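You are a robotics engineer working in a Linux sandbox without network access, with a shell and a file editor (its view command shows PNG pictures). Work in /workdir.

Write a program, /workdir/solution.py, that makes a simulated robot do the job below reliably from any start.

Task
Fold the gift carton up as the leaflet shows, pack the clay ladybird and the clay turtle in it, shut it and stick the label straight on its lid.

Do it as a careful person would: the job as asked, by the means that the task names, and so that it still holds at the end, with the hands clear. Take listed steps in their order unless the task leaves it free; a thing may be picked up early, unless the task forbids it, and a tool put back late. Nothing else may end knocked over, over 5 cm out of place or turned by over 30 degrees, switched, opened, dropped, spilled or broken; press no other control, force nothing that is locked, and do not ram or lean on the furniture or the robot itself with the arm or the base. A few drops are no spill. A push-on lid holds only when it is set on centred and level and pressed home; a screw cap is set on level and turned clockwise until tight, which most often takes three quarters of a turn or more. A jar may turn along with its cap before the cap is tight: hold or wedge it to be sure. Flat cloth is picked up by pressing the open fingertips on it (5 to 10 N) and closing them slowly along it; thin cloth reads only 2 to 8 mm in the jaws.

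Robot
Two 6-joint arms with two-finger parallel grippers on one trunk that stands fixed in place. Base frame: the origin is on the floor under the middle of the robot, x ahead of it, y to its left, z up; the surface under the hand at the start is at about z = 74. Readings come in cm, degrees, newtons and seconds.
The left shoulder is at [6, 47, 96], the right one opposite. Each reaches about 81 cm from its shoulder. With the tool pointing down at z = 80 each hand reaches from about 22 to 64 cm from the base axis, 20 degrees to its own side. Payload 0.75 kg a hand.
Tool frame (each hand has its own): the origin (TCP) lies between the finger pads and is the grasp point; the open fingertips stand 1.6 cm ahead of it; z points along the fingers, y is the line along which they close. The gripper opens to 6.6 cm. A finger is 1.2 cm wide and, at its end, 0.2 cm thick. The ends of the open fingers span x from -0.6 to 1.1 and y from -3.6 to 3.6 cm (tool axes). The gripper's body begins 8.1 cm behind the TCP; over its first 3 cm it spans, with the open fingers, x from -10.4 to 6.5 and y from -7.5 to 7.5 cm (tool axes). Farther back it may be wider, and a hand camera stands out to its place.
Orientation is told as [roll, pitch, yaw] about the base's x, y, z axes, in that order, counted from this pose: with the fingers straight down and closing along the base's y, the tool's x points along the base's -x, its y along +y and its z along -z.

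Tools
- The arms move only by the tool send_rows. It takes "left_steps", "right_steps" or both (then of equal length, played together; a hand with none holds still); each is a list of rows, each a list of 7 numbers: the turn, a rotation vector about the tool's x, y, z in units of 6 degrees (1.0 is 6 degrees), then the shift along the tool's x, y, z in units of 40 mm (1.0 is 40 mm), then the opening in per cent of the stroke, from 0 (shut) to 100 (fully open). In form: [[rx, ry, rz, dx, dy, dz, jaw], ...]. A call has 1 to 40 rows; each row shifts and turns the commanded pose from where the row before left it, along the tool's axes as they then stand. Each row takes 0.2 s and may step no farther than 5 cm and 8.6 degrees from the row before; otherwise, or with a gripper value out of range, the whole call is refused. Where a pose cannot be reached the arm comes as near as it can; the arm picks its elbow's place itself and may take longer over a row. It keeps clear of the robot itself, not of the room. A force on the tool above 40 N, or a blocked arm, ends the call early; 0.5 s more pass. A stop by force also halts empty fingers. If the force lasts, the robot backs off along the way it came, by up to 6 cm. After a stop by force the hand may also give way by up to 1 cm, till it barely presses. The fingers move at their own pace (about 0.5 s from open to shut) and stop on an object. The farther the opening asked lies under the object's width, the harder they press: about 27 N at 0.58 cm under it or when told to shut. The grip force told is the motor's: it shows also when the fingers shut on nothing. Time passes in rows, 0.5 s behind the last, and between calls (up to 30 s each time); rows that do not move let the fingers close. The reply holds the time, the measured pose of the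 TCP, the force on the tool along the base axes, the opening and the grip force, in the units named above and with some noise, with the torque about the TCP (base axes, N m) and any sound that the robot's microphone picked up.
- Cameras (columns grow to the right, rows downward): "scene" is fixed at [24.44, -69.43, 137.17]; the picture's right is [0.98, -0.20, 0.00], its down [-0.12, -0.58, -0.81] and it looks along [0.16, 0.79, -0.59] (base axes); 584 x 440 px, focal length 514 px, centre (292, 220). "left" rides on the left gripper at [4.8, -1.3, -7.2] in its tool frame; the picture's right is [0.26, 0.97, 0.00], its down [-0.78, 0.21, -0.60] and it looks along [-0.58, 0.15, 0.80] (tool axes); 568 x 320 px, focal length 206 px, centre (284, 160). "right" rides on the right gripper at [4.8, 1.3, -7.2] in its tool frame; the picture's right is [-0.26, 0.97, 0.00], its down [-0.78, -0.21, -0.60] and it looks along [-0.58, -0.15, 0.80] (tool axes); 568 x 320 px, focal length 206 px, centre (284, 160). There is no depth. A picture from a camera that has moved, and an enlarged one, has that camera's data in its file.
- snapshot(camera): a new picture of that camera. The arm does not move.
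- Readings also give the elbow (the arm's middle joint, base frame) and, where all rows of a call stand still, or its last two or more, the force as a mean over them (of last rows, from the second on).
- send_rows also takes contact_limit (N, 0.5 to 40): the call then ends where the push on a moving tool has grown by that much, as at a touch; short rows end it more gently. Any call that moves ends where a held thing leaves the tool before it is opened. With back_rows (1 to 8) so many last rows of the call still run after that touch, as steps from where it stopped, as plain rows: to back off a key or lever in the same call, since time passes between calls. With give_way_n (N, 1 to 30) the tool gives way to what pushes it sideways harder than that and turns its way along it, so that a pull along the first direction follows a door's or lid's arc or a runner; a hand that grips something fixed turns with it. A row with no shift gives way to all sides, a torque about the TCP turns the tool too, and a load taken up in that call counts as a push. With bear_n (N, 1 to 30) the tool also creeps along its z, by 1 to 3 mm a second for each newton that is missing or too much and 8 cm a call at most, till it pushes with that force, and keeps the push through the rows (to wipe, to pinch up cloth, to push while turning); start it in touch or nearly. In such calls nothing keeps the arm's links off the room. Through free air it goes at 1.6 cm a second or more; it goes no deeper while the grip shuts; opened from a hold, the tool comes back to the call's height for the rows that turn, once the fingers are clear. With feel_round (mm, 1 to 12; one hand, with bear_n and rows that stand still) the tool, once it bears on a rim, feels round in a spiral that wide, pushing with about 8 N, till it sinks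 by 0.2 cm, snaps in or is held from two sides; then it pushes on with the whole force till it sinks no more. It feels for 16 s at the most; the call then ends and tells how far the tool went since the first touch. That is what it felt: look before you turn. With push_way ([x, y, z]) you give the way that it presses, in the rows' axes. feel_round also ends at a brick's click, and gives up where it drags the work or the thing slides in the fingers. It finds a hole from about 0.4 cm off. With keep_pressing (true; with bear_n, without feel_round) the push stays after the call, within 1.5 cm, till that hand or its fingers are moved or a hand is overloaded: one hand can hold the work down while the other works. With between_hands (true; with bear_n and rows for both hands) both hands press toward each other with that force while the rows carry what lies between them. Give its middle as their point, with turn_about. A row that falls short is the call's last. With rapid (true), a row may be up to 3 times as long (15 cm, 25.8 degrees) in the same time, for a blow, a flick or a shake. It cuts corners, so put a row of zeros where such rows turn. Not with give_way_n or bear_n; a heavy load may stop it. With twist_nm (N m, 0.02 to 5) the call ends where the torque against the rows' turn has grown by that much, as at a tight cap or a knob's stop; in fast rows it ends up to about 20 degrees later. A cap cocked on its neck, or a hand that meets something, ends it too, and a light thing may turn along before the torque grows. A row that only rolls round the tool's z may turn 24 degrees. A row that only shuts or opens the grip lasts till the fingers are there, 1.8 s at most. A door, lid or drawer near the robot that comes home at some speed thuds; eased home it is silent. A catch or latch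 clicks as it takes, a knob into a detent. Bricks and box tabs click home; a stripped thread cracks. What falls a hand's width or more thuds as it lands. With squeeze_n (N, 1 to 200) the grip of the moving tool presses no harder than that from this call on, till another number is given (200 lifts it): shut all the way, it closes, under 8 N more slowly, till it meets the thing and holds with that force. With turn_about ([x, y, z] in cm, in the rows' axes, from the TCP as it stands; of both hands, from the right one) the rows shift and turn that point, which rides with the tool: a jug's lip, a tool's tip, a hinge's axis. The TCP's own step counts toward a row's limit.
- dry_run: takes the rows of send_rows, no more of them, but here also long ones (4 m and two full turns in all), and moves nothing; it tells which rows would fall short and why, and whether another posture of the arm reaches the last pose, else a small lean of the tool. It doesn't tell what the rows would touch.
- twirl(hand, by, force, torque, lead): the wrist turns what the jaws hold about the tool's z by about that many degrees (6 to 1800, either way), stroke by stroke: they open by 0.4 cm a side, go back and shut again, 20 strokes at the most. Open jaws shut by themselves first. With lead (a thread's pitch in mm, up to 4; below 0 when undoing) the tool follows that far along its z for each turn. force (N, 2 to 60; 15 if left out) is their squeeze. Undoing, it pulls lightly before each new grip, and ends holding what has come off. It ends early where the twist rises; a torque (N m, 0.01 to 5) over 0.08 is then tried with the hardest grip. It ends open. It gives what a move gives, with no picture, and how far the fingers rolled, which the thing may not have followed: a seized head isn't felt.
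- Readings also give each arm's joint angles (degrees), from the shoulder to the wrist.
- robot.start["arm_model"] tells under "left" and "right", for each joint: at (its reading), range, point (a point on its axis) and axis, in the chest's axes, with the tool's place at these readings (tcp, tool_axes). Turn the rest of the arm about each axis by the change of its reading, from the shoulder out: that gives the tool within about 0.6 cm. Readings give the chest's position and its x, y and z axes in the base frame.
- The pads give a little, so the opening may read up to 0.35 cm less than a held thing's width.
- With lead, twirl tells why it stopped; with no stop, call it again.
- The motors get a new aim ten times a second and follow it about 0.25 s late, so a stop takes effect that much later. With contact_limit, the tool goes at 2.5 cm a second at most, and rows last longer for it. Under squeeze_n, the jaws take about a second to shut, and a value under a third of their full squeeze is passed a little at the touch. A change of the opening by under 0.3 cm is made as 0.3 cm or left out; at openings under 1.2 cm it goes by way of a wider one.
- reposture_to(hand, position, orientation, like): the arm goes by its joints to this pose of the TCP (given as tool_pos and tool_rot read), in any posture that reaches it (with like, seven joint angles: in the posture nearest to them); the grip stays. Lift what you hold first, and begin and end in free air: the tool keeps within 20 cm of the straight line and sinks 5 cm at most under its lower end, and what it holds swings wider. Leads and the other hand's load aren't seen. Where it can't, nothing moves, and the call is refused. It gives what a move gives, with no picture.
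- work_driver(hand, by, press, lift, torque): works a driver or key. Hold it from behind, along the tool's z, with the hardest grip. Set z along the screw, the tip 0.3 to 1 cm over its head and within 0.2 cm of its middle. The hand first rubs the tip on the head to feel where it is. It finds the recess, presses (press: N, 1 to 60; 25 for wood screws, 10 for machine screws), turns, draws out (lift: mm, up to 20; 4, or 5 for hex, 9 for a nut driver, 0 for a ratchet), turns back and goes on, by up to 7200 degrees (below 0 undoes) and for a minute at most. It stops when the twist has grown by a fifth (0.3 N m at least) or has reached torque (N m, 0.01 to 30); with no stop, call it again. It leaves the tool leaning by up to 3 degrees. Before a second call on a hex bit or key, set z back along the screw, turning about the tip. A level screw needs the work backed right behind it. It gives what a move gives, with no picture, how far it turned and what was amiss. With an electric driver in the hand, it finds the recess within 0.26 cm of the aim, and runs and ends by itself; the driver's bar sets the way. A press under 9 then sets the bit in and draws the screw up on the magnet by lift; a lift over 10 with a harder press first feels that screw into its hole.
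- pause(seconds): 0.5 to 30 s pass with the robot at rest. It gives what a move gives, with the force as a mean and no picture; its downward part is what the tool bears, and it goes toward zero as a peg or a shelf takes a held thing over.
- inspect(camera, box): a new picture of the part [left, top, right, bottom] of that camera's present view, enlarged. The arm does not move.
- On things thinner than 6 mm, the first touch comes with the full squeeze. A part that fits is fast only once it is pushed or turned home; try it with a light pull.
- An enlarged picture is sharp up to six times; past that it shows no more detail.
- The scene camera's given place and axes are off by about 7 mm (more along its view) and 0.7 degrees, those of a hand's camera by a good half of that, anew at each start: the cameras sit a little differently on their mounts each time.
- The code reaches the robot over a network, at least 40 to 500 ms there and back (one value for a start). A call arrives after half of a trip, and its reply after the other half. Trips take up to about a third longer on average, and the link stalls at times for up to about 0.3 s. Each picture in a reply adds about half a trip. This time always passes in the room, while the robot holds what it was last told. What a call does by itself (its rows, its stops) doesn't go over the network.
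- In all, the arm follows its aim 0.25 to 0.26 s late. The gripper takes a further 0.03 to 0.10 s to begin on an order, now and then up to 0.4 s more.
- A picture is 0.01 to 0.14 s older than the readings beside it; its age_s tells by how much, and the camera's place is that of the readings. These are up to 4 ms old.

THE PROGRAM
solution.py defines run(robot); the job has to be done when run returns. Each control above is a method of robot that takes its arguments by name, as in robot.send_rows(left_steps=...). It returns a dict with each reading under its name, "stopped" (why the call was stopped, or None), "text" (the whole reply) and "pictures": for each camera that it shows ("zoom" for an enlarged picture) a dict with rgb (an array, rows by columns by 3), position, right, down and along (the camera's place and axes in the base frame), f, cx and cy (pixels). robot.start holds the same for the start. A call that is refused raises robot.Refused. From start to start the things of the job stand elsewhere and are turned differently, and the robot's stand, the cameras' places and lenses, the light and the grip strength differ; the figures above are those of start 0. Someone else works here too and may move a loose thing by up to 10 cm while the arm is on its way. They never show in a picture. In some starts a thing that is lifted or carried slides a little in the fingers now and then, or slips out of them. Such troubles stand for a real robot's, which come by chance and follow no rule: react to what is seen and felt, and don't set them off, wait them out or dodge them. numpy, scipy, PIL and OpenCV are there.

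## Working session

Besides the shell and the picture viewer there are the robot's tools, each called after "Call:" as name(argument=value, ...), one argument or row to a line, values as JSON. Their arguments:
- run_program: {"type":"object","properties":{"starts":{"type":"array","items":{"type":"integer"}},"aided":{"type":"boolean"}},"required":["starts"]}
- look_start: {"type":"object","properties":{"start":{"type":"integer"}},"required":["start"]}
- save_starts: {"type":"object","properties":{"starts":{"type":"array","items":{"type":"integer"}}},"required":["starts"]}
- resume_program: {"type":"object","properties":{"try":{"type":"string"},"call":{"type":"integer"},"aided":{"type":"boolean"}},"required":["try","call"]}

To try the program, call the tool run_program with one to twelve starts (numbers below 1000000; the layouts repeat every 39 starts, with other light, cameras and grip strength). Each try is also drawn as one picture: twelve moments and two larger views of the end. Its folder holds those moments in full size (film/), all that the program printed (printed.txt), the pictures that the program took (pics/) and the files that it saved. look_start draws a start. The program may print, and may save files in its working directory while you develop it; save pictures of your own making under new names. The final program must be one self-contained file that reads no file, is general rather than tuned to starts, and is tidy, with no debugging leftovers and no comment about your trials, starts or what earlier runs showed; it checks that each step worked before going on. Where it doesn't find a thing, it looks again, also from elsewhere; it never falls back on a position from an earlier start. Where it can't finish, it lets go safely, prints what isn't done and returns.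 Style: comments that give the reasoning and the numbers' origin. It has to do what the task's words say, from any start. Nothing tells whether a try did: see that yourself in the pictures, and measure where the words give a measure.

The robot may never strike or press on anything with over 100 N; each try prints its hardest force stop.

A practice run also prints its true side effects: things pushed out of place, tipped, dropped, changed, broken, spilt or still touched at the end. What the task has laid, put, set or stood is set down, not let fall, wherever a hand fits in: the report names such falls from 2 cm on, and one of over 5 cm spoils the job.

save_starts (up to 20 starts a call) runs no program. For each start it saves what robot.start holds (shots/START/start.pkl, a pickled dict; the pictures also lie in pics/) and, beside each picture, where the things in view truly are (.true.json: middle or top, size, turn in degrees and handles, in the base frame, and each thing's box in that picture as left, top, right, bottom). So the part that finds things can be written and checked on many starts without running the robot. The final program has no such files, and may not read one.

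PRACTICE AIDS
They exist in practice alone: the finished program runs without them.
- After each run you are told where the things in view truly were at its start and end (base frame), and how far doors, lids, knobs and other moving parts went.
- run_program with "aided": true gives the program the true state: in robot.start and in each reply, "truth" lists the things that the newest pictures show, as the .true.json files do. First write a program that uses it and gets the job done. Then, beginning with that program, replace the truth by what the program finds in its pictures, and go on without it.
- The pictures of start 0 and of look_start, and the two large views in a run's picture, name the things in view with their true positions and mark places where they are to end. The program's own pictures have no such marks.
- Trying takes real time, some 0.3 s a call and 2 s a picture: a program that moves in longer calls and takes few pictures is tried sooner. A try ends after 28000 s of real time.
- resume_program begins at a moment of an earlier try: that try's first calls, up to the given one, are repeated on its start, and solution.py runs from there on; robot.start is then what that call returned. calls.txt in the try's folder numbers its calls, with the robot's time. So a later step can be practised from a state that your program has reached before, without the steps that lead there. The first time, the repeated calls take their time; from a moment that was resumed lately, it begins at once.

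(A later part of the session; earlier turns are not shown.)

```bash
cd /workdir/src; cat carton.py eyes.py bench.py
```

```text
# ---------------------------------------------------------------------------------------------
# The carton as stiff panels on creases
# ---------------------------------------------------------------------------------------------

class Panel:
    """A panel of the flat blank: the panel that carries it, its crease and its outline."""

    def __init__(self, parent, out, crease, corners):
        self.parent = parent
        self.out = vec(*out, 0)
        self.axis = np.cross(self.out, UP)
        self.pivot = crease * self.out + CARD / 2 * UP
        corners = np.array(corners, float)
        if cv2.contourArea(corners.astype(np.float32), oriented=True) < 0:
            corners = corners[::-1]
        self.corners = np.c_[corners, np.full(len(corners), CARD / 2)]
        self.solid = np.r_[self.corners - CARD / 2 * UP, self.corners + CARD / 2 * UP]


def make_panels():
    def about_x(half):
        return half + [(x, -y) for x, y in half[::-1] if y]

    def about_y(half):
        return half + [(-x, y) for x, y in half[::-1]]

    ear = [(5.1, 8.0), (5.17, 12.05), (5.6, 12.48), (8.95, 12.48), (10.42, 10.05), (10.55, 8.0)]
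    wing = [(10.95, 7.2), (11.2, 8.2), (11.55, 9.0), (12.05, 9.7), (12.85, 10.55), (15.0, 12.22), (17.9, 12.22),
            (19.7, 7.2)]
    panels = {
        "floor": Panel(None, (1, 0), 0, about_x([(-4.9, 8.3), (4.9, 8.3)])),
        "front": Panel("floor", (-1, 0), 4.9,
                       about_x([(-4.9, 8.1), (-10.7, 8.1), (-10.7, 1.08), (-9.96, 0.75), (-9.65, 0)])),
        "back": Panel("floor", (1, 0), 4.9, about_x([(4.9, 8.1), (10.8, 8.1)])),
        "lid": Panel("back", (1, 0), 10.8, about_x([(10.8, 7.3), (20.3, 7.3)])),
        "tuck": Panel("lid", (1, 0), 20.3,
                      about_x([(20.3, 6.8), (23.5, 6.8), (24.2, 6.65), (24.93, 6.15), (25.43, 5.4), (25.6, 4.7)]))}
    for side, s in SIDE.items():
        for name, parent, crease, corners in (
                ("front ear", "front", 8.0, [(-x, y) for x, y in ear]),
                ("back ear", "back", 8.0, ear),
                ("wing", "lid", 7.2, wing),
                ("outer", "floor", 8.3, about_y([(5.0, 8.3), (5.0, 14.2)])),
                ("rim", side + " outer", 14.2, about_y([(4.58, 14.2), (4.56, 14.87)])),
                ("inner", side + " rim", 14.87, about_y([(4.56, 14.87), (4.25, 20.62), (1.05, 20.62), (0.8, 20.95)]))):
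            panels[side + " " + name] = Panel(parent, (0, s), crease, [(x, s * y) for x, y in corners])
    return panels


PANELS = make_panels()


class Carton:
    """Where the carton stands and how far each crease is folded."""

    def __init__(self, frame, angles=None):
        self.frame = frame
        self.angles = {**dict.fromkeys(PANELS, 0.0), **(angles or {})}

    def folded(self, angles):
        return Carton(self.frame, {**self.angles, **angles})

    def place(self, name):
        """(R, t) that take a point of the flat blank to where its panel now holds it, in the carton's frame."""
        panel = PANELS[name]
        if panel.parent is None:
            return np.eye(3), np.zeros(3)
        R, t = self.place(panel.parent)
        fold = rot_vec(panel.axis * self.angles[name])
        return R @ fold, t + R @ (panel.pivot - fold @ panel.pivot)

    def spot(self, name, x, y, off=0.0):
        """A point of a panel, so far off its middle plane towards the carton's inside."""
        R, t = self.place(name)
        return R @ vec(x, y, CARD / 2 + off) + t

    def moved(self, *place):
        return Carton(Frame(*place), self.angles)

    def solids(self):
        """All panels' corners in the carton's frame."""
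        places = {name: self.place(name) for name in PANELS}
        return [PANELS[name].solid @ R.T + t for name, (R, t) in places.items()]


# ---------------------------------------------------------------------------------------------
# Finding the half-made carton, the animals and the label in the hand cameras' pictures
# ---------------------------------------------------------------------------------------------

def channels(camera):
    return np.moveaxis(cv2.GaussianBlur(camera.rgb, (0, 0), 0.7), -1, 0)


def card_votes(camera):
    """For each pixel: 1 for card, -1 for what shows that no card is there. The black robot, which may hide card, has
    no vote; nor has glare, and white has little: it may be card in full light, or the label."""
    r, g, b = channels(camera)
    card = (r > 1.22 * g) & (r < 2.3 * g) & (b > 0.9 * g) & (r > 1.1 * b) & (r > 28)
    other = ~card & (((b > 1.15 * r) & (g > 1.02 * r) & (b > 30)) | (g > 70)) & (r < 0.95 * r.max())
    white = (b > 0.85 * g) & (r > 0.95 * np.maximum(g, b))
    return cv2.GaussianBlur((card - other * (1 - 0.6 * white)).astype(np.float32) * (1 - camera.hidden), (0, 0), 1.5)


def votes_under(votes, mask):
    return cv2.mean(votes, mask)[0] * cv2.countNonZero(mask)


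def climb(score, start, steps, halvings):
    """Pattern search for the numbers with the highest score: steps in each while that gains, then halves the steps."""
    best, steps = np.array(start, float), np.diag(np.array(steps, float))
    top = score(best)
    for _ in range(halvings + 1):
        for _ in range(8):
            before = best
            for step in steps:
                for trial in (best + step, best - step):
                    value = score(trial)
                    if value > top:
                        best, top = trial, value
                        break
            if best is before:
                break
        steps = steps / 2
    return best


class Sight:
    """Pictures of the carton, in which the outline of its model is matched to the card's."""

    def __init__(self, cameras):
        self.cameras = cameras
        self.votes = [card_votes(camera) for camera in cameras]

    def masks(self, frame, solids):
        """Of each panel only the face towards the camera is pink; its cut edges are grey."""
        faces = [frame.point(solid).reshape(2, -1, 3) for solid in solids]
        return [camera.mask([inner if (inner[0] - outer[0]) @ (camera.p - inner[0]) > 0 else outer
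                             for outer, inner in faces]) for camera in self.cameras]

    def score(self, frame, solids):
        return sum(map(votes_under, self.votes, self.masks(frame, solids)))

    def misfit(self, carton):
        """The share of pixels in and near the model's outline that contradict it."""
        wrong = right = 0.0
        for votes, mask in zip(self.votes, self.masks(carton.frame, carton.solids())):
            near = cv2.dilate(mask, np.ones((41, 41), np.uint8)) - mask
            right += votes_under(np.maximum(votes, 0), mask)
            wrong += votes_under(np.maximum(-votes, 0), mask) + votes_under(np.maximum(votes, 0), near)
        return (wrong + 100) / (wrong + right + 100)

    def placed(self, carton, step):
        solids, (*place, tilt, lift) = carton.solids(), carton.frame.numbers
        place = climb(lambda x: self.score(Frame(*x, tilt, lift), solids), place, (step, step, 4 * step),
                      int(np.log2(step / 0.03)))
        return carton.moved(*place, tilt, lift)

    def crease(self, carton, name, angles):
        """The one of these angles that fits best; a crease that does not show keeps near the angle expected."""
        def merit(angle):
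            return self.score(carton.frame, carton.folded({name: angle}).solids()) - abs(angle - carton.angles[name])

        return carton.folded({name: float(max(angles, key=merit))})

    def carton(self, guess, loose=()):
        """The carton's place, up to a hand's width from the guess, and the angles of the loose creases."""
        carton = self.placed(guess, 4.0)
        for name in loose:
            carton = self.crease(carton, name, range(-10, 131, 10))

        def model(x):
            return carton.moved(*x[:3]).folded(dict(zip(loose, x[3:])))

        def merit(x):
            strain = sum(abs(angle - guess.angles[name]) for name, angle in zip(loose, x[3:]))
            return self.score(Frame(*x[:3]), model(x).solids()) - strain

        if not loose:
            return carton
        return model(climb(merit, [*carton.frame.numbers[:3], *(carton.angles[name] for name in loose)],
                           [0.4, 0.4, 1.6] + [6] * len(loose), 3))


def plan_view(camera, frame, reach, cell):
    """What the camera sees of a frame's xy plane: (points in the frame, colours, which of them are in view)."""
    xs, ys = (np.arange(-half, half + cell / 2, cell) for half in reach)
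    points = np.stack([*np.meshgrid(xs, ys), np.zeros((len(ys), len(xs)))], -1)
    pixels = np.clip(camera.project(frame.point(points)), -10, 5000).astype(np.float32)
    seen = cv2.remap(1 - camera.hidden, pixels[..., 0], pixels[..., 1], cv2.INTER_NEAREST) > 0
    return points, np.moveaxis(camera.colours(pixels), -1, 0), seen


def is_red(r, g, b):
    return (r > 2.4 * g) & (r > 2.0 * b) & (r > 35)


def is_green(r, g, b):
    return (g > 1.25 * b) & (g > 0.95 * r) & (g > 22)


ANIMALS = {"ladybird": is_red, "turtle": is_green}


def disc(radius):
    return cv2.getStructuringElement(cv2.MORPH_ELLIPSE, (2 * radius + 1,) * 2)


def grown(mask, radius):
    return cv2.dilate(mask.astype(np.uint8), disc(radius)) > 0


def shrunk(mask, radius):
    return ~grown(~mask, radius)


def find_animal(camera, name):
    """The animal's middle and long axis, as a Frame, and whether all of it shows; None if it is not in view."""
    cell, table = 0.15, Frame(41, 5, 0, lift=0.7)  # a plane through the animals' widest part
    points, (r, g, b), seen = plan_view(camera, table, (23, 58), cell)
    paint = shrunk(grown(ANIMALS[name](r, g, b) & seen, 3), 3)
    labels, count = ndimage.label(grown(shrunk(paint, 4), 4))
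    # Either shell covers about 12 square cm, and has board or card all round it where the wooden table has not.
    shells = [labels == 1 + index for index in range(count)]
    shells = [shell for shell in shells if 4 < cell ** 2 * shell.sum() < 28
              and (b > 0.85 * g)[seen & grown(shell, 13) & ~grown(shell, 7)].mean() > 0.7]
    if not shells:
        return None, False
    shell = max(shells, key=np.sum)
    near = grown(shell, 11)
    # The turtle's head and legs are green as well; the ladybird's head is black.
    limbs = paint if name == "turtle" else (g < 0.45 * np.median(g[near & seen & ~shell])) & (b < 1.25 * r + 2)
    labels, _ = ndimage.label(shrunk(grown(shell | limbs & near & seen, 2), 2))
    body = labels == labels[shell].max()
    axis = np.linalg.eigh(np.cov(points[body][:, :2].T))[1][:, 1]
    return Frame(*table.point(points[body].mean(0))[:2], atan2(axis[1], axis[0])), seen[grown(body, 2)].all()


LABEL = np.array([(3.75, 2.5, 0), (-3.75, 2.5, 0), (-3.75, -2.5, 0), (3.75, -2.5, 0)])


def find_label(camera, plane, reach):
    """The label's (x, y, yaw) in a frame's xy plane: a red heart in the middle of a white oblong. None if not seen."""
    cell = 0.1
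    points, (r, g, b), seen = plan_view(camera, plane, reach, cell)
    pale = seen & (r < 1.2 * g) & (b < 1.15 * r) & (b > 0.75 * r) & (g > 60)
    hearts, count = ndimage.label(grown(shrunk(seen & (r > 1.8 * g) & (r > 50), 2), 2))
    for heart in (hearts == 1 + index for index in range(count)):
        middle = points[heart].mean(0)
        around = abs(np.linalg.norm(points - middle, axis=-1) - 1.6) < 0.4
        if not 0.4 < cell ** 2 * heart.sum() < 4 or pale[around].mean() < 0.5:
            continue
        white = pale & (g > 0.6 * np.percentile(g[around], 80))
        white = shrunk(grown(white, 3), 3)  # over print and border
        votes = cv2.GaussianBlur(white.astype(np.float32), (0, 0), 1.2)

        def share(x, scale=1.0):
            u, v = np.meshgrid(np.linspace(-1, 1, 76), np.linspace(-1, 1, 51))
            spots = (np.stack([u, v], -1) * LABEL[0, :2] * scale) @ rot_z(x[2])[:2, :2].T + x[:2]
            return ndimage.map_coordinates(votes, ((spots + reach) / cell).T[::-1], order=1).mean()

        start = max((vec(*middle[:2], yaw) for yaw in range(-80, 91, 10)), key=share)
        best = climb(share, start, (0.3, 0.3, 4), 4)
        if share(best) > 0.7 and share(best, 1.5) < 0.65:
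            return best
    return None


# ---------------------------------------------------------------------------------------------
# What all steps share
# ---------------------------------------------------------------------------------------------

STAND_FACE, STAND_TOP = 18.0, 83.3  # the robot's own stand, which overhangs the board
ONE_CARD = 0.1  # the jaws read 0.2 to 0.3 cm on one card, 0.9 on a double wall and 0 on nothing


def tool(back, camera):
    """The tool's axes, from the direction in which the wrist lies and the side that the camera is on."""
    z = -unit(vec(*back))
    x = unit(vec(*camera) - z * (z @ vec(*camera)))
    return np.stack([x, np.cross(z, x), z], 1)


def finger(frame, point, R, gap, side, push=(0, 0, 0)):
    """The pose that puts one fingertip, the one on the given side, at a point of the frame."""
    y = R[:, 1] * np.sign(R[:, 1] @ vec(*side))
    return frame.pose(vec(*point) - y * gap / 2, R, gap, push)


def require(condition, trouble):
    if not condition:
        raise Upset(trouble)


class Bench:
    """The hands, and what is known of the things on the board."""

    def __init__(self, robot):
        self.hands = Hands(robot)
        self.carton = None
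        self.place = None  # where the carton is to be worked on
        self.animals = {}
        self.done = set()
        self.sight = None, None

    def lookout(self, hand):
        """High beside the carton, clear of the upright lid, with the box in view between the open fingers."""
        s, frame = SIDE[hand], self.carton.frame
        return Pose((np.clip(frame.x, 30, 40), np.clip(frame.y, -8, 16) + 18.4 * s, BOARD + 21.7), aim(-90 * s, 15), STROKE)

    def survey(self, loose=()):
        """Looks with both hands where the carton is and how the loose creases stand."""
        hands = self.hands
        if self.sight[0] is not hands.reply:
            hands.swing({hand: self.lookout(hand) for hand in HANDS})
            sight = Sight([hands.look(hand) for hand in HANDS])
            self.sight = hands.reply, sight
        return self.match(self.sight[1], loose)

    def match(self, sight, loose=()):
        carton = sight.carton(self.carton, loose)
        require(sight.misfit(carton) < 0.2, "the carton does not look as it should")
        self.carton = carton
        return carton

    def glance(self, hand):
        """A last look before a hand takes hold: someone may have moved the carton meanwhile."""
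        sight = Sight([self.hands.look(hand)])
        found = sight.placed(self.carton, 4.0)
        moved = np.linalg.norm(found.frame.origin - self.carton.frame.origin) > 1.5
        require(not (moved and sight.misfit(found) < 0.5 * sight.misfit(self.carton) - 0.02), "the carton was moved")

    def fold(self, angles):
        self.carton = self.carton.folded(angles)
        return self.carton

    def view_of(self, hand, point, height):
        """A picture from so high above a point, which shows just over the fingertips."""
        arm = self.hands.arms[hand]
        for lean in range(-10, 41, 5):
            R = aim(arm.heading_to(point), lean)
            ray = R @ vec(-sin(16), 0, cos(16))
            pose = Pose(point + ray * height / ray[2] - R @ (arm.mount[0] - TIP), R, STROKE)
            if arm.reaches(pose, False) and arm.joints_for(pose, False)[2] > 50:
                break
        self.hands.swing({hand: pose})
        return self.hands.look(hand)

    def leaning(self, hand, point, least):
        """For a hand inside the carton: camera off the lid, and leaning as far as the arm's reach asks."""
        for lean in range(least, 50, 3):
            R = rot_y(-8) @ aim(-90 * SIDE[hand], lean, -90 * SIDE[hand])
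            if self.hands.arms[hand].joints_for(self.carton.frame.pose(point, R), False)[2] > 55:
                break
        return R

    def press_floor(self, hand, x, y):
        """Holds the carton down with shut fingertips."""
        frame, R = self.carton.frame, self.leaning(hand, (x, y, 0.4), 16)
        self.hands.swing({hand: frame.pose(vec(x, y, 6.4) - 4 * R[:, 2], R)})
        self.hands.move({hand: [frame.pose((x, y, 1.5), R), frame.pose((x, y, 0.4), R),
                                frame.pose((x, y, 0.4), R, 0, -22 * UP)]}, speed=6)

    def take_hold(self, hand, pose_for, least=ONE_CARD):
        """Comes down over upright card and grips it; pose_for(gap, out) gives the poses."""
        self.hands.settle({hand: pose_for(3, 5)})
        self.hands.move({hand: pose_for(3, 0)}, speed=5)
        require(self.hands.jaws(hand, 0) > least, "the jaws missed the card")

    def let_go(self, hand):
        """Sets down what it alone carries, and leaves in the plane of the open jaws, so that card slides out of them."""
        hands, arm = self.hands, self.hands.arms[hand]
        rest, arm.rest = arm.rest, None
        if rest and hands.pose(hand).gap > ONE_CARD and not hands.arms[OTHER[hand]].rest:
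            hands.move({hand: [rest.shifted((arm.goal.p - rest.p) * UP), rest]}, speed=4)
        goal = arm.goal
        eased = goal.opened(STROKE * (hands.pose(hand).gap > ONE_CARD))
        out = eased.shifted(11 * unit(1.5 * (UP - goal.R[:, 1] * goal.R[2, 1]) - goal.R[:, 2]))
        hands.move({hand: [goal.opened(goal.gap), eased, out, out.shifted(vec(0, 4 * SIDE[hand], 4))]}, speed=7)

    def back_off(self):
        for hand in sorted(HANDS, key=lambda hand: self.hands.pose(hand).gap > ONE_CARD):
            if self.hands.goal(hand).p[2] < BOARD + 20.5:
                with suppress(Upset):
                    self.let_go(hand)
        self.sight = None, None

    def attempt(self, step, *arguments):
        """Each step begins with a fresh look and leaves out what is done, so it can simply be tried again."""
        for _ in range(4):
            try:
                return step(self, *arguments)
            except (Upset, self.hands.robot.Refused) as upset:
                trouble = str(upset)
                self.back_off()
        raise Failed(trouble)


def upright(yaw, lean=18.0):
    """Jaws that close across this direction; at yaw 0 the lean keeps the camera off the upright lid."""
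    return rot_z(yaw) @ rot_y(-lean) @ aim(-90, 0, -90)


def drag(bench, z, to, loose=()):
    """Slides the carton under two fingertips on its floor or its lid: they grip card better than the board does."""
    start, angles = bench.carton.frame, bench.carton.angles
    hand = "left" if start.y + to.y > 0 else "right"
    R = upright(0) if angles["back"] > 25 and angles["lid"] < 80 else aim(-50 * SIDE[hand], 25)

    def on(frame, up=0.0, push=0.0):
        return frame.pose(vec(0.8, 0, z) - up * R[:, 2], R, STROKE, -push * UP)

    bench.hands.swing({hand: on(start, 9)})
    bench.hands.move({hand: [on(start), on(start, 0, 8), on(to, 0, 8), on(to), on(to, 9)]}, speed=4)
    bench.carton = Carton(to, angles)
    return bench.survey(loose)


def astray(bench):
    """Too near the stand, or too far from the working place; turned, the carton brings a wrist nearer the stand."""
    x, y, yaw = (bench.carton.frame.numbers - bench.place.numbers)[:3]
    return not (0.35 * abs(yaw) - 3 < x < 4 and abs(y) < 2.5)
```

```bash
cd /workdir/src; cat animals.py; cat dbg.py
```

```text
# ---------------------------------------------------------------------------------------------
# The animals
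# ---------------------------------------------------------------------------------------------

# Balls (middle from the fingertips, radius) round the ends of the gripper's rail, its camera and the bracket opposite.
HAND_BALLS = [((0, 6, -10.6), 3.0), ((0, -6, -10.6), 3.0), ((4.7, 0, -9.8), 2.5), ((-9, 0, -13), 3.5)]
SEAT = 2.6  # the animals sit side by side, this far from the middle of the floor


def seek_animal(bench, name):
    """Looks from close above, first where the animal was last seen or the scene camera sees it, then all over."""
    def clues():
        yield bench.animals.get(name)
        yield find_animal(bench.hands.look("scene"), name)[0]
        for x, y in ((45, 28), (33, 33), (45, 42), (33, 50), (50, 14), (35, 12)):
            yield find_animal(bench.view_of("left", vec(x, y, BOARD), 34), name)[0]

    for clue in clues():
        for _ in range(2):
            if clue:
                clue, whole = find_animal(bench.view_of("left", clue.origin, 24), name)
                if whole:
                    bench.animals[name] = clue
                    return clue
    raise Failed(f"the {name} was not found")


def room_for_hand(bench, pose):
    """How near the gripper's body comes to the carton, or to the 3 cm that the robot keeps from its stand."""
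    card = np.concatenate([np.linspace(solid, np.roll(solid, 1, 0), 5).reshape(-1, 3) for solid in bench.carton.solids()])
    card = bench.carton.frame.point(card)
    room = []
    for middle, radius in HAND_BALLS:
        p = pose.p + pose.R @ middle
        room += [np.hypot(max(p[0] - STAND_FACE, 0), max(p[2] - STAND_TOP, 0)) - radius - 3,
                 np.linalg.norm(card - p, axis=1).min() - radius]
    return min(room)


def animal_grip(bench, name):
    """The (yaw, lean) nearest to square across the animal at which the arm reaches and the hand has room."""
    animal, arm = bench.animals[name], bench.hands.arms["left"]
    other = next(place for key, place in bench.animals.items() if key != name)

    def cost(choice):
        turn, lean = choice
        pose = Pose(animal.point((0, 0, 0.4)), upright(animal.yaw + turn, lean))
        if not (arm.reaches(pose, False) and arm.reaches(pose.shifted(7 * UP), False)):
            return 1e6
        beside = min(np.linalg.norm(pose.p + s * 3.5 * pose.R[:, 1] - other.origin) for s in (1, -1)) - 3.2
        return abs((turn + 90) % 180 - 90) + 1.5 * abs(lean - 18) + 0.05 * abs((animal.yaw + turn + 180) % 360 - 180) \
            - 40 * min(room_for_hand(bench, pose), 0) - 40 * min(beside, 0)

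    turn, lean = min(((half + skew, lean) for half in (0, 180) for skew in range(-45, 46, 15)
                      for lean in (18, 8, 28, 0, 36)), key=cost)
    return animal.yaw + turn, lean


def pick_up(bench, name):
    """Takes an animal with 5 N, for clay; returns its width in the jaws."""
    hands = bench.hands
    animal = seek_animal(bench, name)
    R = upright(*animal_grip(bench, name))
    hands.swing({"left": Pose(animal.point((0, 0, 7.4)), R, STROKE)})
    closer, _ = find_animal(hands.look("left"), name)
    bench.animals[name] = closer or animal
    require(closer and np.linalg.norm(closer.origin - animal.origin) < 1.2, f"the {name} was moved")
    grip = Pose(closer.point((0, 0, 0.4)), R, STROKE)
    hands.settle({"left": grip.shifted(3 * UP)})
    hands.move({"left": grip}, speed=5)
    width = hands.jaws("left", 0, squeeze=5)
    require(width > 2.5, f"the jaws missed the {name}")
    hands.arms["left"].rest = grip.opened(0)
    hands.move({"left": grip.opened(0).shifted(3 * UP)})
    return width


def set_down(bench, name, pose, width):
    hands = bench.hands
    hands.move({"left": pose}, speed=4)
    require(hands.pose("left").gap > 2, f"the {name} slipped out")
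    hands.arms["left"].rest = None
    hands.jaws("left", min(width + 0.9, STROKE))
    hands.move({"left": hands.goal("left").shifted(5 * UP)})


def in_the_way(bench, point):
    """Under the left flap at the working place, or where the left hand's body sweeps low beside it."""
    x, y, _ = bench.place.local(point)
    return -12 < x < 8.5 and y < 31 or -14 < x < 13 and y < 25


def clear_the_way(bench, name):
    if not in_the_way(bench, bench.animals[name].origin):
        return
    other = next(place for key, place in bench.animals.items() if key != name)
    width = pick_up(bench, name)
    arm = bench.hands.arms["left"]
    spots = [Pose(bench.place.point((x, y, 0.5)), rot_z(turn) @ arm.goal.R)
             for turn in (0, 30, -30, 60, -60) for x, y in ((15, 28), (13, 35), (20, 22), (5, 36))]
    there = max(spots, key=lambda spot: min(np.linalg.norm(spot.p - other.origin), 9) + 9 * arm.reaches(spot))
    bench.hands.swing({"left": there.shifted(3 * UP)}, speed=12)
    set_down(bench, name, there, width)
    bench.animals[name] = Frame(*there.p[:2], 0)
    bench.hands.move({"left": there.shifted(10 * UP).opened(STROKE)})


def pack(bench, name):
    hands = bench.hands
    frame = bench.survey(["lid"]).frame
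    y = SEAT if bench.done & set(ANIMALS) else -SEAT
    width = pick_up(bench, name)
    # Low as far as the box, so that a slip is no fall to speak of, then just over its 6.2 cm wall.
    R = upright(0)
    aside = 25 - frame.local(hands.goal("left").p)[1]
    if aside > 0:  # the hand's body would hit the lid as it turns
        hands.move({"left": hands.goal("left").shifted(aside * frame.R[:, 1])})
    hands.swing({"left": frame.pose((3, 25, 3.5), R)}, speed=12)
    hands.move({"left": [frame.pose((-1, 14, 7.6), R), frame.pose((-1, y, 7.6), R), frame.pose((0.2, y, 4.5), R)]}, speed=10)
    set_down(bench, name, frame.pose((0.3, y, 0.7), R), width)
    hands.move({"left": frame.pose((-1.5, y, 10), R, STROKE)}, hold=2)
    animal, _ = find_animal(hands.look("left"), name)
    hands.move({"left": frame.pose((-2, 18, 11), R, STROKE)}, speed=14)
    require(animal and np.linalg.norm(frame.local(animal.origin) - (0.3, y, 0)) < 2, f"the {name} is not in its place")
    bench.animals[name] = animal
    bench.done.add(name)

import pickle, os, time, copy, sys
NAMES={'front':'front wall','back':'back wall','lid':'lid','tuck':'tuck flap'}
for _s in HANDS: NAMES.update({_s+' front ear':_s+' front ear',_s+' back ear':_s+' back ear',_s+' wing':_s+' lid wing',_s+' outer':_s+' outer wall',_s+' rim':_s+' wall top',_s+' inner':_s+' inner wall'})
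def _ab(k): return ''.join(w[0] for w in k.split()) if ' ' in k else k
def _f(v,k=1): return ' '.join('%.*f'%(k,x) for x in v)
def plain(o):
    if type(o).__name__ in('Arm','Pose','Frame','Carton','Camera','Hands','Bench'):
        return {'__c':type(o).__name__,**{k:plain(v) for k,v in o.__dict__.items() if k not in('robot','reply','sight')}}
    if isinstance(o,dict): return {k:plain(v) for k,v in o.items()}
    if isinstance(o,(list,tuple)): return type(o)(plain(v) for v in o)
    if isinstance(o,np.ndarray) and o.ndim==3 and o.size>1e4: return cv2.imencode('.png',np.clip(o+.5,0,255).astype(np.uint8))[1].tobytes()
    return o
def rich(o):
    if isinstance(o,dict) and '__c' in o:
        c=globals()[o['__c']]; x=c.__new__(c); x.__dict__.update({k:rich(v) for k,v in o.items() if k!='__c'}); return x
    if isinstance(o,dict): return {k:rich(v) for k,v in o.items()}
    if isinstance(o,(list,tuple)): return type(o)(rich(v) for v in o)
    if isinstance(o,bytes): return cv2.imdecode(np.frombuffer(o,np.uint8),1).astype(np.float32)
    return o
def true_place(now):
    c=now.get('gift carton')
    ys=[atan2(v['axis'][1],v['axis'][0]) for k,v in now.items() if k in('front wall','back wall','left outer wall','right outer wall') and 'axis' in v]
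    if c: return vec(*c['centre'],(c['yaw']+135)%90-45 if 'yaw' in c else np.mean([(y+45)%90-45 for y in ys]),c.get('tilt',0))
class Dbg:
    def __init__(s): s.n=0; s.truth={}; s.now={}; s.f=None; s.last={}; s.resume=None; s.stop=None; s.bench=None; s.exp=None
    def log(s,*a):
        if s.f is None: s.f=open('log.txt','w')
        print(s.n,*[_f(np.ravel(x),2) if isinstance(x,(np.ndarray,float,np.floating)) else x for x in a],file=s.f,flush=True)
    def where(s):
        f=sys._getframe(1); out=[]
        while f and len(out)<1:
            n=f.f_code.co_name
            if n[0] not in'_<' and n not in('play','move','swing','turn_joints','jaws','settle','call','look','where','state','require','take_hold'): out.append('%s+%d'%(n,f.f_lineno-f.f_code.co_firstlineno))
            f=f.f_back
        return '<'.join(out)
    def note(s,kind,r):
        s.now={t['name'].replace('gift carton ',''):t for t in r.get('truth',[])}; s.truth.update(s.now)
        if kind not in('snapshot','inspect','start'):
            e=[l for l in r['text'].split('\n') if not l.startswith(('left_','right_','clock','chest','left joints','right joints','stops so far'))]
            if e: s.log('!!',' / '.join(e)[:230])
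        if kind!='start':
            for c in r.get('pictures',{}).values(): cv2.imwrite('my/%03d.jpg'%s.n,c['rgb'][:,:,::-1])
    def state(s,H,hs):
        F=s.bench.carton.frame if s.bench and s.bench.carton else Frame(0,0,0)
        A={_ab(k):t['now'] for k,t in sorted(s.now.items()) if 'now' in t}
        ch={k:v for k,v in A.items() if abs(v-s.last.get(k,0))>1.5}; s.last.update(ch)
        t=' '.join('%s=%.0f'%kv for kv in ch.items()); c=true_place(s.now)
        if c is not None and np.any(abs(c-s.last.get('C',0))>(.15,.15,.15,1,1)): s.last['C']=c; t+=' C[%s]'%_f(c)
        s.log(s.where(),*['%s[%s|%s|g%.2f]'%(h[0],_f(F.local(H.pose(h).p)),_f(H.lag(h)),H.reply[h+'_finger_gap']) for h in hs],t,*['F%s=%.0f'%(h[0],np.linalg.norm(H.reply[h+'_ft_force'])) for h in HANDS if np.linalg.norm(H.reply[h+'_ft_force'])>30])
    def save(s,kind,**d): pickle.dump(plain(dict(d,truth=s.now,alltruth=s.truth,n=s.n,where=s.where())),open('my/%s_%03d.pkl'%(kind,s.n),'wb'))
DBG=Dbg()
def hook():
    os.makedirs('my',exist_ok=True)
    def wrap(c,name):
        def deco(f):
            o=getattr(c,name) if not isinstance(c,dict) else c[name]
            def _w(*a,**k): return f(o,*a,**k)
            c.__setitem__(name,_w) if isinstance(c,dict) else setattr(c,name,_w)
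        return deco
    G=globals()
    @wrap(Hands,'call')
    def _(o,H,control,**kw):
        DBG.n+=1
        try: r=o(H,control,**kw)
        except H.robot.Refused as e: DBG.log('!! REFUSED',control,str(e)[:200]); raise
        DBG.note(control,r); return r
    @wrap(Hands,'play')
    def _(o,H,ways,*a,**k):
        try: o(H,ways,*a,**k)
        finally: DBG.state(H,list(ways))
    @wrap(Hands,'jaws')
    def _(o,H,h,*a,**k):
        r=o(H,h,*a,**k); DBG.state(H,[h]); return r
    def _up(s,*a): Exception.__init__(s,*a); DBG.log('##',type(s).__name__,DBG.where(),str(a[0])[:200])
    Upset.__init__=Failed.__init__=_up
    @wrap(Sight,'carton')
    def _(o,S,guess,loose=(),*a,**k):
        t=time.process_time(); K=o(S,guess,loose,*a,**k); c=true_place(DBG.now)
        DBG.log('>> fit %.1fs'%(time.process_time()-t),_f(K.frame.numbers[:3]),'moved',_f((K.frame.numbers-guess.frame.numbers)[:3]),'' if c is None else 'err '+_f(K.frame.numbers[:3]-c[[0,1,3]],2),'mis %.3f'%S.misfit(K),
                *['%s %.0f/%.0f'%(_ab(n),K.angles[n],DBG.truth.get(NAMES[n],{}).get('now',-99)) for n in loose])
        DBG.save('fit',cameras=S.cameras,guess=guess,loose=list(loose),found=K); return K
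    @wrap(G,'find_animal')
    def _(o,c,name,*a):
        r=o(c,name,*a); t=DBG.truth.get('clay '+name)
        DBG.log('>>',name,r[0] and _f(r[0].numbers[:3]),r[1],t and 'true '+_f([*t['centre'],t.get('yaw',0)])); DBG.save('animal',camera=c,name=name); return r
    @wrap(G,'find_label')
    def _(o,c,plane,reach):
        r=o(c,plane,reach); t=DBG.truth.get('label'); DBG.log('>> label',r,t and 'true '+_f([*plane.local(vec(*t['centre'])),t.get('yaw',0)+90-plane.yaw],2)); DBG.save('label',camera=c,plane=plane,reach=reach); return r
    @wrap(Bench,'attempt')
    def _(o,B,step,*a):
        DBG.bench=B; name=' '.join((step.__name__,)+a); DBG.log('== STEP',name,'t=%.0f'%B.hands.reply['clock'],time.strftime('%T')); DBG.save('state',bench=B,step=name)
        if name==DBG.stop: raise Failed('debug stop')
        return o(B,step,*a)
    if DBG.resume:
        if isinstance(DBG.resume[1],str):
            run=DBG.resume[0]+'_start'+re.search(r'start(\d+)',os.getcwd())[1]
            DBG.resume=run,int(re.search(r'(\d+) == STEP '+DBG.resume[1],open('/workdir/runs/%s/log.txt'%run).read())[1])
        d=rich(pickle.load(open('/workdir/runs/%s/my/state_%03d.pkl'%DBG.resume,'rb'))); DBG.n=d['n']; DBG.truth=d['alltruth']
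        if not DBG.exp: STEPS[:]=STEPS[[' '.join((s[1].__name__,)+s[2:]) for s in STEPS].index(d['step']):]
        def _init(B,robot):
            B.__dict__.update(d['bench'].__dict__); B.hands.robot=robot; B.hands.reply=robot.start; B.sight=None,None
            if DBG.exp:
                STEPS[:]=[('exp',DBG.exp)]
                for h,a in B.hands.arms.items():
                    a.stay(robot.start); a.gap=0 if robot.start[h+'_finger_force']>2 else robot.start[h+'_finger_gap']
                B.hands.pin_commands()
        Bench.__init__=_init
_run=run
def run(robot):
    hook(); DBG.note('start',robot.start); _run(robot); DBG.log('== END t=%.0f'%DBG.bench.hands.reply['clock'],time.strftime('%T'))
```

```bash
cd /workdir/src; cat fold.py
```

```text
# ---------------------------------------------------------------------------------------------
# Leaflet, step 2: front and back wall
#
# A crease springs back by about 22 degrees and a good quarter of the fold. So each is folded far
# past the angle at which it is to stand.
# ---------------------------------------------------------------------------------------------

WALLS = ["front", "back"]


def wall_grip(carton, wall, gap=0.0, out=0.0):
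    """The right hand takes the back wall and the left the front wall, from the side and clear of the flaps."""
    s, slant, high, wide, camera = (-1, 35, 4.9, 6.4, 1) if wall == "back" else (1, 34, 4.6, 6.3, -1)
    flat = PANELS[wall].out
    up = carton.place(wall)[0] @ flat
    back = cos(slant) * vec(0, s, 0) + sin(slant) * up
    return carton.frame.pose(carton.spot(wall, flat[0] * (4.9 + high), s * wide) + out * back, tool(back, camera * up), gap)


def floor_holder(bench, z=0.4, push=(0, 0, 0)):
    """The left hand's shut fingertips on the floor, turned to keep its body off the stand and the rising lid."""
    frame, arm = bench.carton.frame, bench.hands.arms["left"]
    middle = frame.point((1.5, 1, 0))
    lean = np.interp(np.linalg.norm((middle - arm.shoulder)[:2]), (40, 62), (8, 28))
    return frame.pose((1.5, 1, z), aim(arm.heading_to(middle), lean, 35), 0, push)


def at_ear_edge(carton, angle, push=0.0, out=0.0, lift=0.0, x=7.8):
    """The right hand's lower fingertip at the cut edge of the right back ear, pushing along the ear and lifting it."""
    point = carton.folded({"right back ear": angle}).spot("right back ear", x, -12.6 - out, 0.03)
    return finger(carton.frame, point, aim(72, 60, 90), STROKE, -UP, rot_x(-angle) @ vec(0, push, lift))


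def get_under_ear(bench):
    """Flat card offers no grip, but a fingertip that pushes on its cut edge with 7 N can lift it by friction.
    Once the ear keeps 5 degrees of that, the next push goes in underneath."""
    hands, edge = bench.hands, partial(at_ear_edge, bench.carton)

    def is_past(goal):
        return (hands.pose("right").p - goal.p) @ bench.carton.frame.R[:, 1] > 1.2

    for _ in range(4):
        hands.move({"right": [edge(0, out=0.6), edge(0, lift=-1), edge(0, 7, lift=-2)],
                    "left": [hands.goal("left")] * 2 + [floor_holder(bench, push=(0, -3, -24))]}, speed=2)
        if is_past(edge(0)):
            return
        boost = 0.0
        for angle in (14, 28, 42, 44, 44):
            goal = edge(angle, 7, lift=min(angle / 10, 2))
            hands.move({"right": Pose(goal.p + boost * UP, goal.R, goal.gap, goal.push)}, speed=2, hold=1)
            behind = goal.p[2] - hands.pose("right").p[2]
            if is_past(goal) or angle > 40 and behind < 0.2:
                break
            boost += 0.7 * behind
        hands.move({"right": [edge(35, 2), edge(30, out=0.8), edge(10, out=0.8)],
                    "left": floor_holder(bench, push=-24 * UP)}, speed=3)
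    raise Upset("the finger did not get under the ear")


def pry_up_back_wall(bench):
    """Under its bent ear the right hand's lower finger wedges the wall up, and rolls into a grip on it."""
    hands, carton = bench.hands, bench.carton.folded({"back": 0})
    frame, edge, holder = carton.frame, partial(at_ear_edge, carton), partial(floor_holder, bench)
    raised = carton.folded({"back": 62, "right back ear": 0})
    flat = aim(72, 62, 90)
    roll = turn_of(flat.T @ frame.R.T @ wall_grip(raised, "back").R)

    def wedge(angle):
        late = np.interp(angle, (20, 62), (0, 1))
        point = carton.folded({"back": angle}).spot("back", 9.8 + 0.2 * late, -7.3 + 0.6 * late, 0.05 - 0.003 * angle)
        lift, push = 0.2 * min(angle, 20), 8 * max(0, 1 - angle / 20)
        return finger(frame, point, flat @ rot_vec(np.interp(angle, (15, 62), (0, 1)) * roll), STROKE,
                      (sin(angle), 0, -cos(angle)), (-lift * sin(angle), push, lift * cos(angle)))

    hands.swing({"right": edge(0, out=1).shifted(8 * UP), "left": holder(5)}, cocked=["right"])
    bench.glance("right")
    bench.carton = carton
    hands.settle({"right": edge(0, out=1).shifted(1.5 * UP), "left": holder(1.5)}, within=0.15)
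    hands.move({"left": [holder(), holder(push=-24 * UP)]}, speed=3)
    get_under_ear(bench)
    hands.move({"right": [wedge(0).shifted(frame.R @ vec(-0.3, -1.6, 0)), wedge(0)],
                "left": [hands.goal("left"), holder(push=(0, -4, -24))]}, speed=3)
    for angles in ((5, 10, 15, 20), (30, 40, 50, 62)):
        hands.move({"right": [wedge(angle) for angle in angles], "left": holder(push=-24 * UP)}, speed=3)
    hands.move({"right": wall_grip(raised, "back")}, speed=2, hold=2)
    require(hands.pose("right").gap > ONE_CARD, "the jaws missed the back wall")
    bench.carton = raised
    hands.move({"left": [holder(), holder(8), holder(10).shifted(vec(-2, 6, 0))]})


def take_back_wall(bench):
    """A wall that already stands part way is simply taken from the side."""
    hands, grip = bench.hands, partial(wall_grip, bench.carton, "back")
    hands.swing({"right": grip(STROKE, 7).shifted(8 * UP)}, cocked=["right"])
    hands.move({"right": [grip(STROKE, 4).shifted(2 * UP), grip(STROKE)]}, speed=5)
    hands.move({"right": grip()}, speed=2, hold=2)
    require(hands.pose("right").gap > ONE_CARD, "the jaws missed the back wall")


def overfold_walls(bench):
    """In the air, each hand rolls its wall to the crease's stop (135 degrees; the grips give by 15 more)."""
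    hands, start, place = bench.hands, bench.carton, bench.place
    front = max(start.angles["front"] - 5, 0)

    def stage(back, front, tilt, lift, yaw, x=39.0, y=place.y):
        """39 cm out, the hands' bodies clear the robot's stand. The lid hangs back a little."""
        return Carton(Frame(x, y, yaw, tilt, lift), {"back": back, "front": front, "lid": -3})

    hands.swing({"left": place.pose((0, 20, 25), aim(-70, 35), STROKE)})
    # First out from under the stand's overhang, then up, and round so that the front wall faces the left hand.
    clear = start.frame.yaw, max(start.frame.x, 33), min(start.frame.y, 15)
    hands.arms["right"].rest = wall_grip(stage(62, 0, 0, 0.5, *clear), "back")
    now = [34, front, 8, 12, -18, 39, min(place.y, 10.5)]
    stages = stage(start.angles["back"], 0, 0, 1, *clear), stage(46, 0, -15, 5, *clear), stage(34, 0, -6, 11, *clear)
    droop = 1.8 * UP  # of the front wall, while the blank hangs from one crease
    hands.move({"right": [wall_grip(carton, "back") for carton in stages] + [wall_grip(stage(*now), "back").shifted(droop)]},
               speed=4, hold=2)
    require(hands.pose("right").gap > ONE_CARD, "the blank slipped out")
    hands.swing({"left": wall_grip(stage(*now), "front", STROKE, 8)}, cocked=["left"])
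    hands.move({"left": wall_grip(stage(*now), "front", STROKE)}, speed=5)
    require(hands.jaws("left", 0) > ONE_CARD, "the jaws missed the front wall")
    hands.arms["left"].rest = wall_grip(stage(0, 70, 0, 0, 0, place.x), "front")

    def both_to(*goals):
        stages = []
        for goal in goals:
            goal = [*goal, *now[len(goal):]]
            stages += [stage(*numbers) for numbers in np.linspace(now, goal, 7)[1:]]
            now[:] = goal
        hands.move({"left": [wall_grip(carton, "front") for carton in stages],
                    "right": [wall_grip(carton, "back") for carton in stages]}, speed=4)
        require(min(hands.pose(hand).gap for hand in HANDS) > ONE_CARD, "a wall slipped out")

    # The card takes its set over some seconds.
    both_to((34, 80, 0, 12, -13), (34, 150, -4, 12, -5))
    hands.call("pause", seconds=10)
    both_to((34, 75, -4, 12, -5), (90, 72, 15, 9, 0), (150, 68, 55, 7, 0, 39, place.y))
    hands.call("pause", seconds=10)
    both_to((82, 84, 0, 6, 0), (78, 82, 0, 5, 0, place.x, place.y), (78, 82, 0, 0))
    bench.carton = stage(*now)
    for arm in hands.arms.values():
        arm.rest = None
    bench.back_off()


def fold_walls(bench):
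    carton = bench.survey(WALLS)
    x, y, yaw = carton.frame.numbers[:3]
    if not (27 < x < 41 and -7 < y < 17 and abs(yaw) < 8):
        drag(bench, 0.4, bench.place)
    if carton.angles["back"] < 25:
        pry_up_back_wall(bench)
    else:
        take_back_wall(bench)
    overfold_walls(bench)
    angles = bench.survey(WALLS).angles
    require(min(angles[wall] for wall in WALLS) > 62, "a wall does not stand")


# ---------------------------------------------------------------------------------------------
# Step 3: the ears
# ---------------------------------------------------------------------------------------------

def fold_ear(bench, hand, wall):
    """One finger sweeps the ear round; the other comes behind the wall, and they pinch the two nearly flat."""
    hands, carton = bench.hands, bench.carton
    s, d, ear = SIDE[hand], PANELS[wall].out[0], f"{hand} {wall} ear"

    def at(angle, gap=0.0, off=-0.2, out=0.0):
        point = carton.folded({ear: angle}).spot(ear, d * 7.2, s * 11, off) + out * vec(0, 0.55 * s, 0.9)
        # Rolled at first, so that the tip and not the finger's flank meets the leaning ear, and turned off the stand.
        roll, turn = np.interp(angle, (30, 90), (25, 0)), np.interp(angle, (0, 55), (10 * (d < 0), 0))
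        return finger(carton.frame, point, aim(-(90 + turn) * s, 55, d * s * roll), gap, (-d, 0, 0))

    def pinch(gap, y, off=-0.15):
        return finger(carton.frame, carton.spot(wall, d * 7.2, s * y, off), aim(-90 * s, 55), gap, (d, 0, 0))

    hands.swing({hand: at(0, off=-2.3, out=5).shifted(3 * UP)}, cocked=[hand])
    hands.settle({hand: at(0, off=-2.3, out=3)})
    hands.move({hand: [at(0, off=-2.3), at(30, off=-0.5), at(55, 0.5, 0), at(75, 3, 0), at(90, 5.5)]}, speed=5)
    hands.move({hand: [at(110, 5.5), at(130, 5), pinch(2.8, 5.8), pinch(0.9, 5.6)]}, speed=3.5)
    bench.fold({ear: 98 if crease_flat(bench, hand) else 20})
    # The wall is let go after the ear, and slowly: its crease's friction then keeps it 6 degrees more upright.
    hands.move({hand: [pinch(3.1, 5.8, 0), pinch(3.3, 7.3, 0.2)]}, speed=4)
    hands.move({hand: [pinch(4, 7.4, -0.3), pinch(4.9, 7.5, -1.1), at(95, 5, -0.4), at(95, 5, -0.4, 6)]}, speed=5)


def crease_flat(bench, hand):
    """Pinches a fold for some seconds; tells whether the jaws had both of its sides."""
    doubled = bench.hands.jaws(hand, 0, squeeze=15) > 0.42
    bench.hands.call("pause", seconds=3)
    return doubled


def fold_ears(bench, hand):
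    def is_in(wall):
        return bench.carton.angles[f"{hand} {wall} ear"] > 90

    bench.survey(WALLS)
    if astray(bench):
        drag(bench, 0.4, bench.place, WALLS)
    bench.press_floor(OTHER[hand], 0, 1.5 * SIDE[hand])
    bench.glance(hand)
    for wall in 2 * WALLS:
        if not is_in(wall):
            fold_ear(bench, hand, wall)
    bench.back_off()
    require(all(map(is_in, WALLS)), "an ear is not in")


# ---------------------------------------------------------------------------------------------
# Steps 4 and 5: the side walls
#
# A side's rim only gets over the ears, and its tab into the slot, while front and back wall stand
# within 9 degrees of upright. The front wall does by itself; the back wall, with the lid, is held.
# ---------------------------------------------------------------------------------------------

def ear_grip(carton, gap=0.0, out=0.0, push=0.0):
    """The left hand on its back ear: pushing that down sets the wall upright. The lean clears the lid."""
    lean = carton.angles["back"] - 53
    return carton.frame.pose(carton.spot("left back ear", 7.6, 10.9) + out * UP,
                             tool((-sin(lean), 0, cos(lean)), (-1, 0, 0)), gap, -push * UP)


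def flap(carton, hand, angle, curl):
    """The side flap raised and curled over; of its two upper creases the rim's gives first."""
    rim = min(max(curl - 10, curl / 2), 82)
    return carton.folded({hand + " outer": angle, hand + " rim": rim, hand + " inner": curl - rim})


def under_flap(carton, hand, angle, curl, lean, r, off):
    s = SIDE[hand]
    return finger(carton.frame, flap(carton, hand, angle, curl).spot(hand + " inner", -2.4, s * r, off),
                  rot_y(angle / 8 - 12) @ aim(-82 * s, lean, 90 * s), 4, (0, s, 0))


def raise_flap(bench, hand):
    """With a finger under it, the flap goes up to 85 degrees; it then stays at about 37."""
    up = (30, 15, 50, 18.6, -0.3), (60, 15, 48, 18.4, -0.2), (85, 15, 46, 18.4, -0.2)
    away = (60, 0, 45, 18.4, -0.2), (40, 0, 48, 18.8, -0.5), (40, 0, 48, 23, -0.5), (45, 0, 45, 25, 0)
    bench.hands.move({hand: [under_flap(bench.carton, hand, *numbers) for numbers in up]}, speed=5)
    bench.hands.move({hand: [under_flap(bench.carton, hand, *numbers) for numbers in away]})
    bench.fold({hand + " outer": 37})


def steep(hand, lean):
    return rot_y(-13) @ aim(-90 * SIDE[hand], lean, -90 * SIDE[hand])


def side_clamp(carton, hand, gap=0.0, z=1.7, push=0.0, lean=2.0):
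    """Low on the double wall: pinched higher up, the tab digs into the floor short of its slot."""
    R = steep(hand, lean)
    return carton.frame.pose(vec(-0.5, 7.97 * SIDE[hand], 1.7) + (1.7 - z) * R[:, 2], R, gap, -push * UP)


def roll_side(bench, hand):
    """One finger pushes the flap up and rolls it over the ears, the other backs the wall; they end in a pinch."""
    hands, carton, s = bench.hands, bench.carton, SIDE[hand]

    def at(angle, curl, r, gap, lean, off=-0.25):
        return finger(carton.frame, flap(carton, hand, angle, curl).spot(hand + " inner", -0.8, s * r, off),
                      steep(hand, lean), gap, (0, -s, 0))

    def pinch(gap, z, lean):
        return finger(carton.frame, (-0.5, s * 8.55, z), steep(hand, lean), gap, (0, s, 0))

    hands.swing({hand: at(40, 0, 24, 0, 18, 0)})
    hands.move({hand: [at(35, 0, 22.5, 0, 18, -2), at(37, 0, 20, 0, 18, -2), at(50, 10, 19.3, 0, 18, -1.2),
                       at(70, 14, 19, 0, 18, -0.5), at(92, 20, 19, 0, 18), at(92, 45, 19, 2, 18),
                       at(90, 70, 19, 5, 15), at(90, 90, 19.2, 6.3, 12)]}, speed=5)
    bench.fold({hand + " outer": 50, hand + " rim": 37, hand + " inner": 65})
    hands.move({hand: [pinch(5.2, 4, 10), pinch(4.5, 2.9, 8), pinch(3.5, 1.9, 4)]}, speed=4)
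    # The tab has to ride over the floor: jaws that shut on their way up lift it, on their way down they would jam it.
    for _ in range(3):
        hands.move({hand: [pinch(3, 1, 2)] * 3 + [pinch(2.4, 1.1, 2), pinch(1.5, 1.4, 4), pinch(0.9, 1.6, 5)]}, speed=4)
        if hands.jaws(hand, 0) < 1.4:
            break
    require(0.6 < hands.pose(hand).gap < 1.4, f"the {hand} side did not roll over")


def press_rim(bench, hand):
    def on(z, push=0.0):
        s = SIDE[hand]
        return bench.carton.frame.pose((-1.5, 7.8 * s, z), rot_y(-13) @ aim(-90 * s, 4, -65 * s), 0, -push * UP)

    bench.hands.settle({hand: on(8.5)}, within=0.15)
    bench.hands.move({hand: [on(6.4), on(6.3, 20), on(6.3, 20), on(6.3, 20), on(6.4), on(9)]}, speed=3)


def latch_side(bench, hand):
    """As the jaws ease, the fresh crease's spring sets the tab into its slot; a press on the rim clicks it home."""
    hands, carton = bench.hands, bench.carton
    hands.move({hand: side_clamp(carton, hand, z=1.5)})
    hands.jaws(hand, 0, squeeze=3)
    hands.move({hand: side_clamp(carton, hand, z=0.6)}, speed=2)
    hands.jaws(hand, 2)
    hands.move({hand: [side_clamp(carton, hand, 4, z=4), side_clamp(carton, hand, 4, z=8.6)]})
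    press_rim(bench, hand)


def force_side(bench, hand):
    """For a side that has sprung open, and whose creases are slack by now. One hand's jaws straddle the outer wall's
    top, set it upright and bear on the rim; the other hand's fingertips push the inner wall to its slot."""
    hands, carton, s, other = bench.hands, bench.carton, SIDE[hand], OTHER[hand]
    outer = hand + " outer"
    if hand == "left" and carton.frame.y > 6.5:  # reaching so far, the right hand would lie on the finished side
        carton = drag(bench, 0.4, Frame(bench.place.x, 4, 0), [outer, "left inner"])

    def fork(angle, gap=4.0, r=13.4, off=0.0, push=(0, 0, 0)):
        point = carton.folded({outer: angle}).spot(outer, -1, s * r, -0.25 - off)
        return finger(carton.frame, point, aim(-85 * s, 50, 90 * s), gap, (0, s, 0), push)

    def inside(y, push=0.0):
        point = vec(-1, s * y, 1.5)
        return carton.frame.pose(point, bench.leaning(other, point, 16 if y < 3 else 28), 0, (0, s * push, 0))

    start = min(carton.angles[outer], 80)
    bench.press_floor(other, -1, 1.2 * s)
    hands.swing({hand: fork(start, off=2).shifted(vec(0, 3 * s, 6))})
    hands.settle({hand: fork(start, off=1.5)}, within=0.15)
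    hands.move({hand: [fork(start), fork((start + 90) / 2), fork(90), fork(90, 1.8), fork(90, 1, push=-8 * UP)]}, speed=3)
    hands.move({other: [hands.goal(other).opened(0), inside(2), inside(7.4), inside(7.4, 6)],
                hand: [hands.goal(hand)] * 3 + [fork(90, 1, push=(0, -4 * s, -7))]}, speed=3, hold=2)
    hands.move({other: inside(7.4, 4), hand: fork(90, 1, push=(0, -3 * s, -22))}, speed=3, hold=4)
    hands.move({hand: [fork(90, 1, push=-8 * UP), fork(90, 1), fork(90, 3, off=1)], other: [inside(6.5), inside(2)]}, speed=4)


def hold_by_ear(bench):
    """The left hand holds the carton for the right flap. Tipped back, it lets a finger get under the flap."""
    hands, carton = bench.hands, bench.carton
    hands.swing({"left": ear_grip(carton, STROKE, 7)})
    bench.glance("left")
    bench.take_hold("left", partial(ear_grip, carton))
    tipped = carton.moved(*carton.frame.numbers[:3], 16).folded({"left back ear": 85, "back": 70})
    # The push adds some 3 degrees; past 90, the flap would rub on the lid and fold at the wrong crease.
    carton = bench.fold({"left back ear": 85, "back": 84})
    held, under = [ear_grip(carton), ear_grip(carton, push=9)], partial(under_flap, carton, "right")
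    if carton.angles["right outer"] > 25:
        return hands.move({"left": held}, speed=4)
    hands.swing({"right": under(0, 0, 52, 22.5, 6)})
    hands.move({"left": ear_grip(tipped), "right": under(0, 0, 52, 22.5, 0.5)}, speed=4)
    hands.move({"right": under(0, 0, 52, 19, 0.5)}, speed=4)
    hands.move({"left": held, "right": under(10, 10, 52, 18.8, -1)}, speed=4)
    require(hands.pose("left").gap > ONE_CARD, "the carton slipped out")
    raise_flap(bench, "right")


def hold_by_side(bench):
    """The right hand holds the carton for the left flap, and lifts it to let a finger get under that."""
    hands, carton = bench.hands, bench.carton
    clamp, under = partial(side_clamp, carton, "right"), partial(under_flap, carton, "left")
    hands.swing({"right": clamp(STROKE, 11)})
    bench.glance("left")
    bench.take_hold("right", lambda gap, out: clamp(gap, 1.7 + 1.3 * out), 0.5)
    if carton.angles["left outer"] > 25:
        return hands.move({"right": clamp(push=10)})
    lifted = carton.moved(*carton.frame.numbers[:3], 0, 4.5)
    hands.swing({"left": under(0, 0, 52, 23, 7)})
    hands.move({"right": side_clamp(lifted, "right", lean=4), "left": under(0, 0, 52, 23, 2.2)}, speed=5)
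    hands.move({"left": under(0, 0, 52, 19, 2.2)}, speed=4)
    hands.move({"right": [clamp(), clamp(push=10)], "left": under(15, 10, 52, 18.8, -1)}, speed=4)
    require(hands.pose("right").gap > 0.5, "the carton slipped out")
    raise_flap(bench, "left")


def fold_side(bench, hand):
    hands, outer, rim, inner = bench.hands, hand + " outer", hand + " rim", hand + " inner"

    def look():
        loose = WALLS * (hand == "right") + [outer] + [inner] * (bench.carton.angles[rim] > 0)
        bench.survey(loose)
        return (drag(bench, 0.4, bench.place, loose) if astray(bench) else bench.carton).angles

    clicks = hands.clicks
    if look()[inner] < 40:
        (hold_by_ear if hand == "right" else hold_by_side)(bench)
        roll_side(bench, hand)
        latch_side(bench, hand)
    else:
        force_side(bench, hand)
    if hands.clicks > clicks:
        bench.fold(dict.fromkeys(WALLS + [outer, rim, inner, hand + " front ear", hand + " back ear"], 90))
    bench.back_off()
    # A side that is not latched falls back to 50 degrees.
    require(look()[outer] > 75, f"the {hand} side's tab did not click home")
    bench.fold(dict.fromkeys(WALLS + [outer, rim, inner], 90))
```

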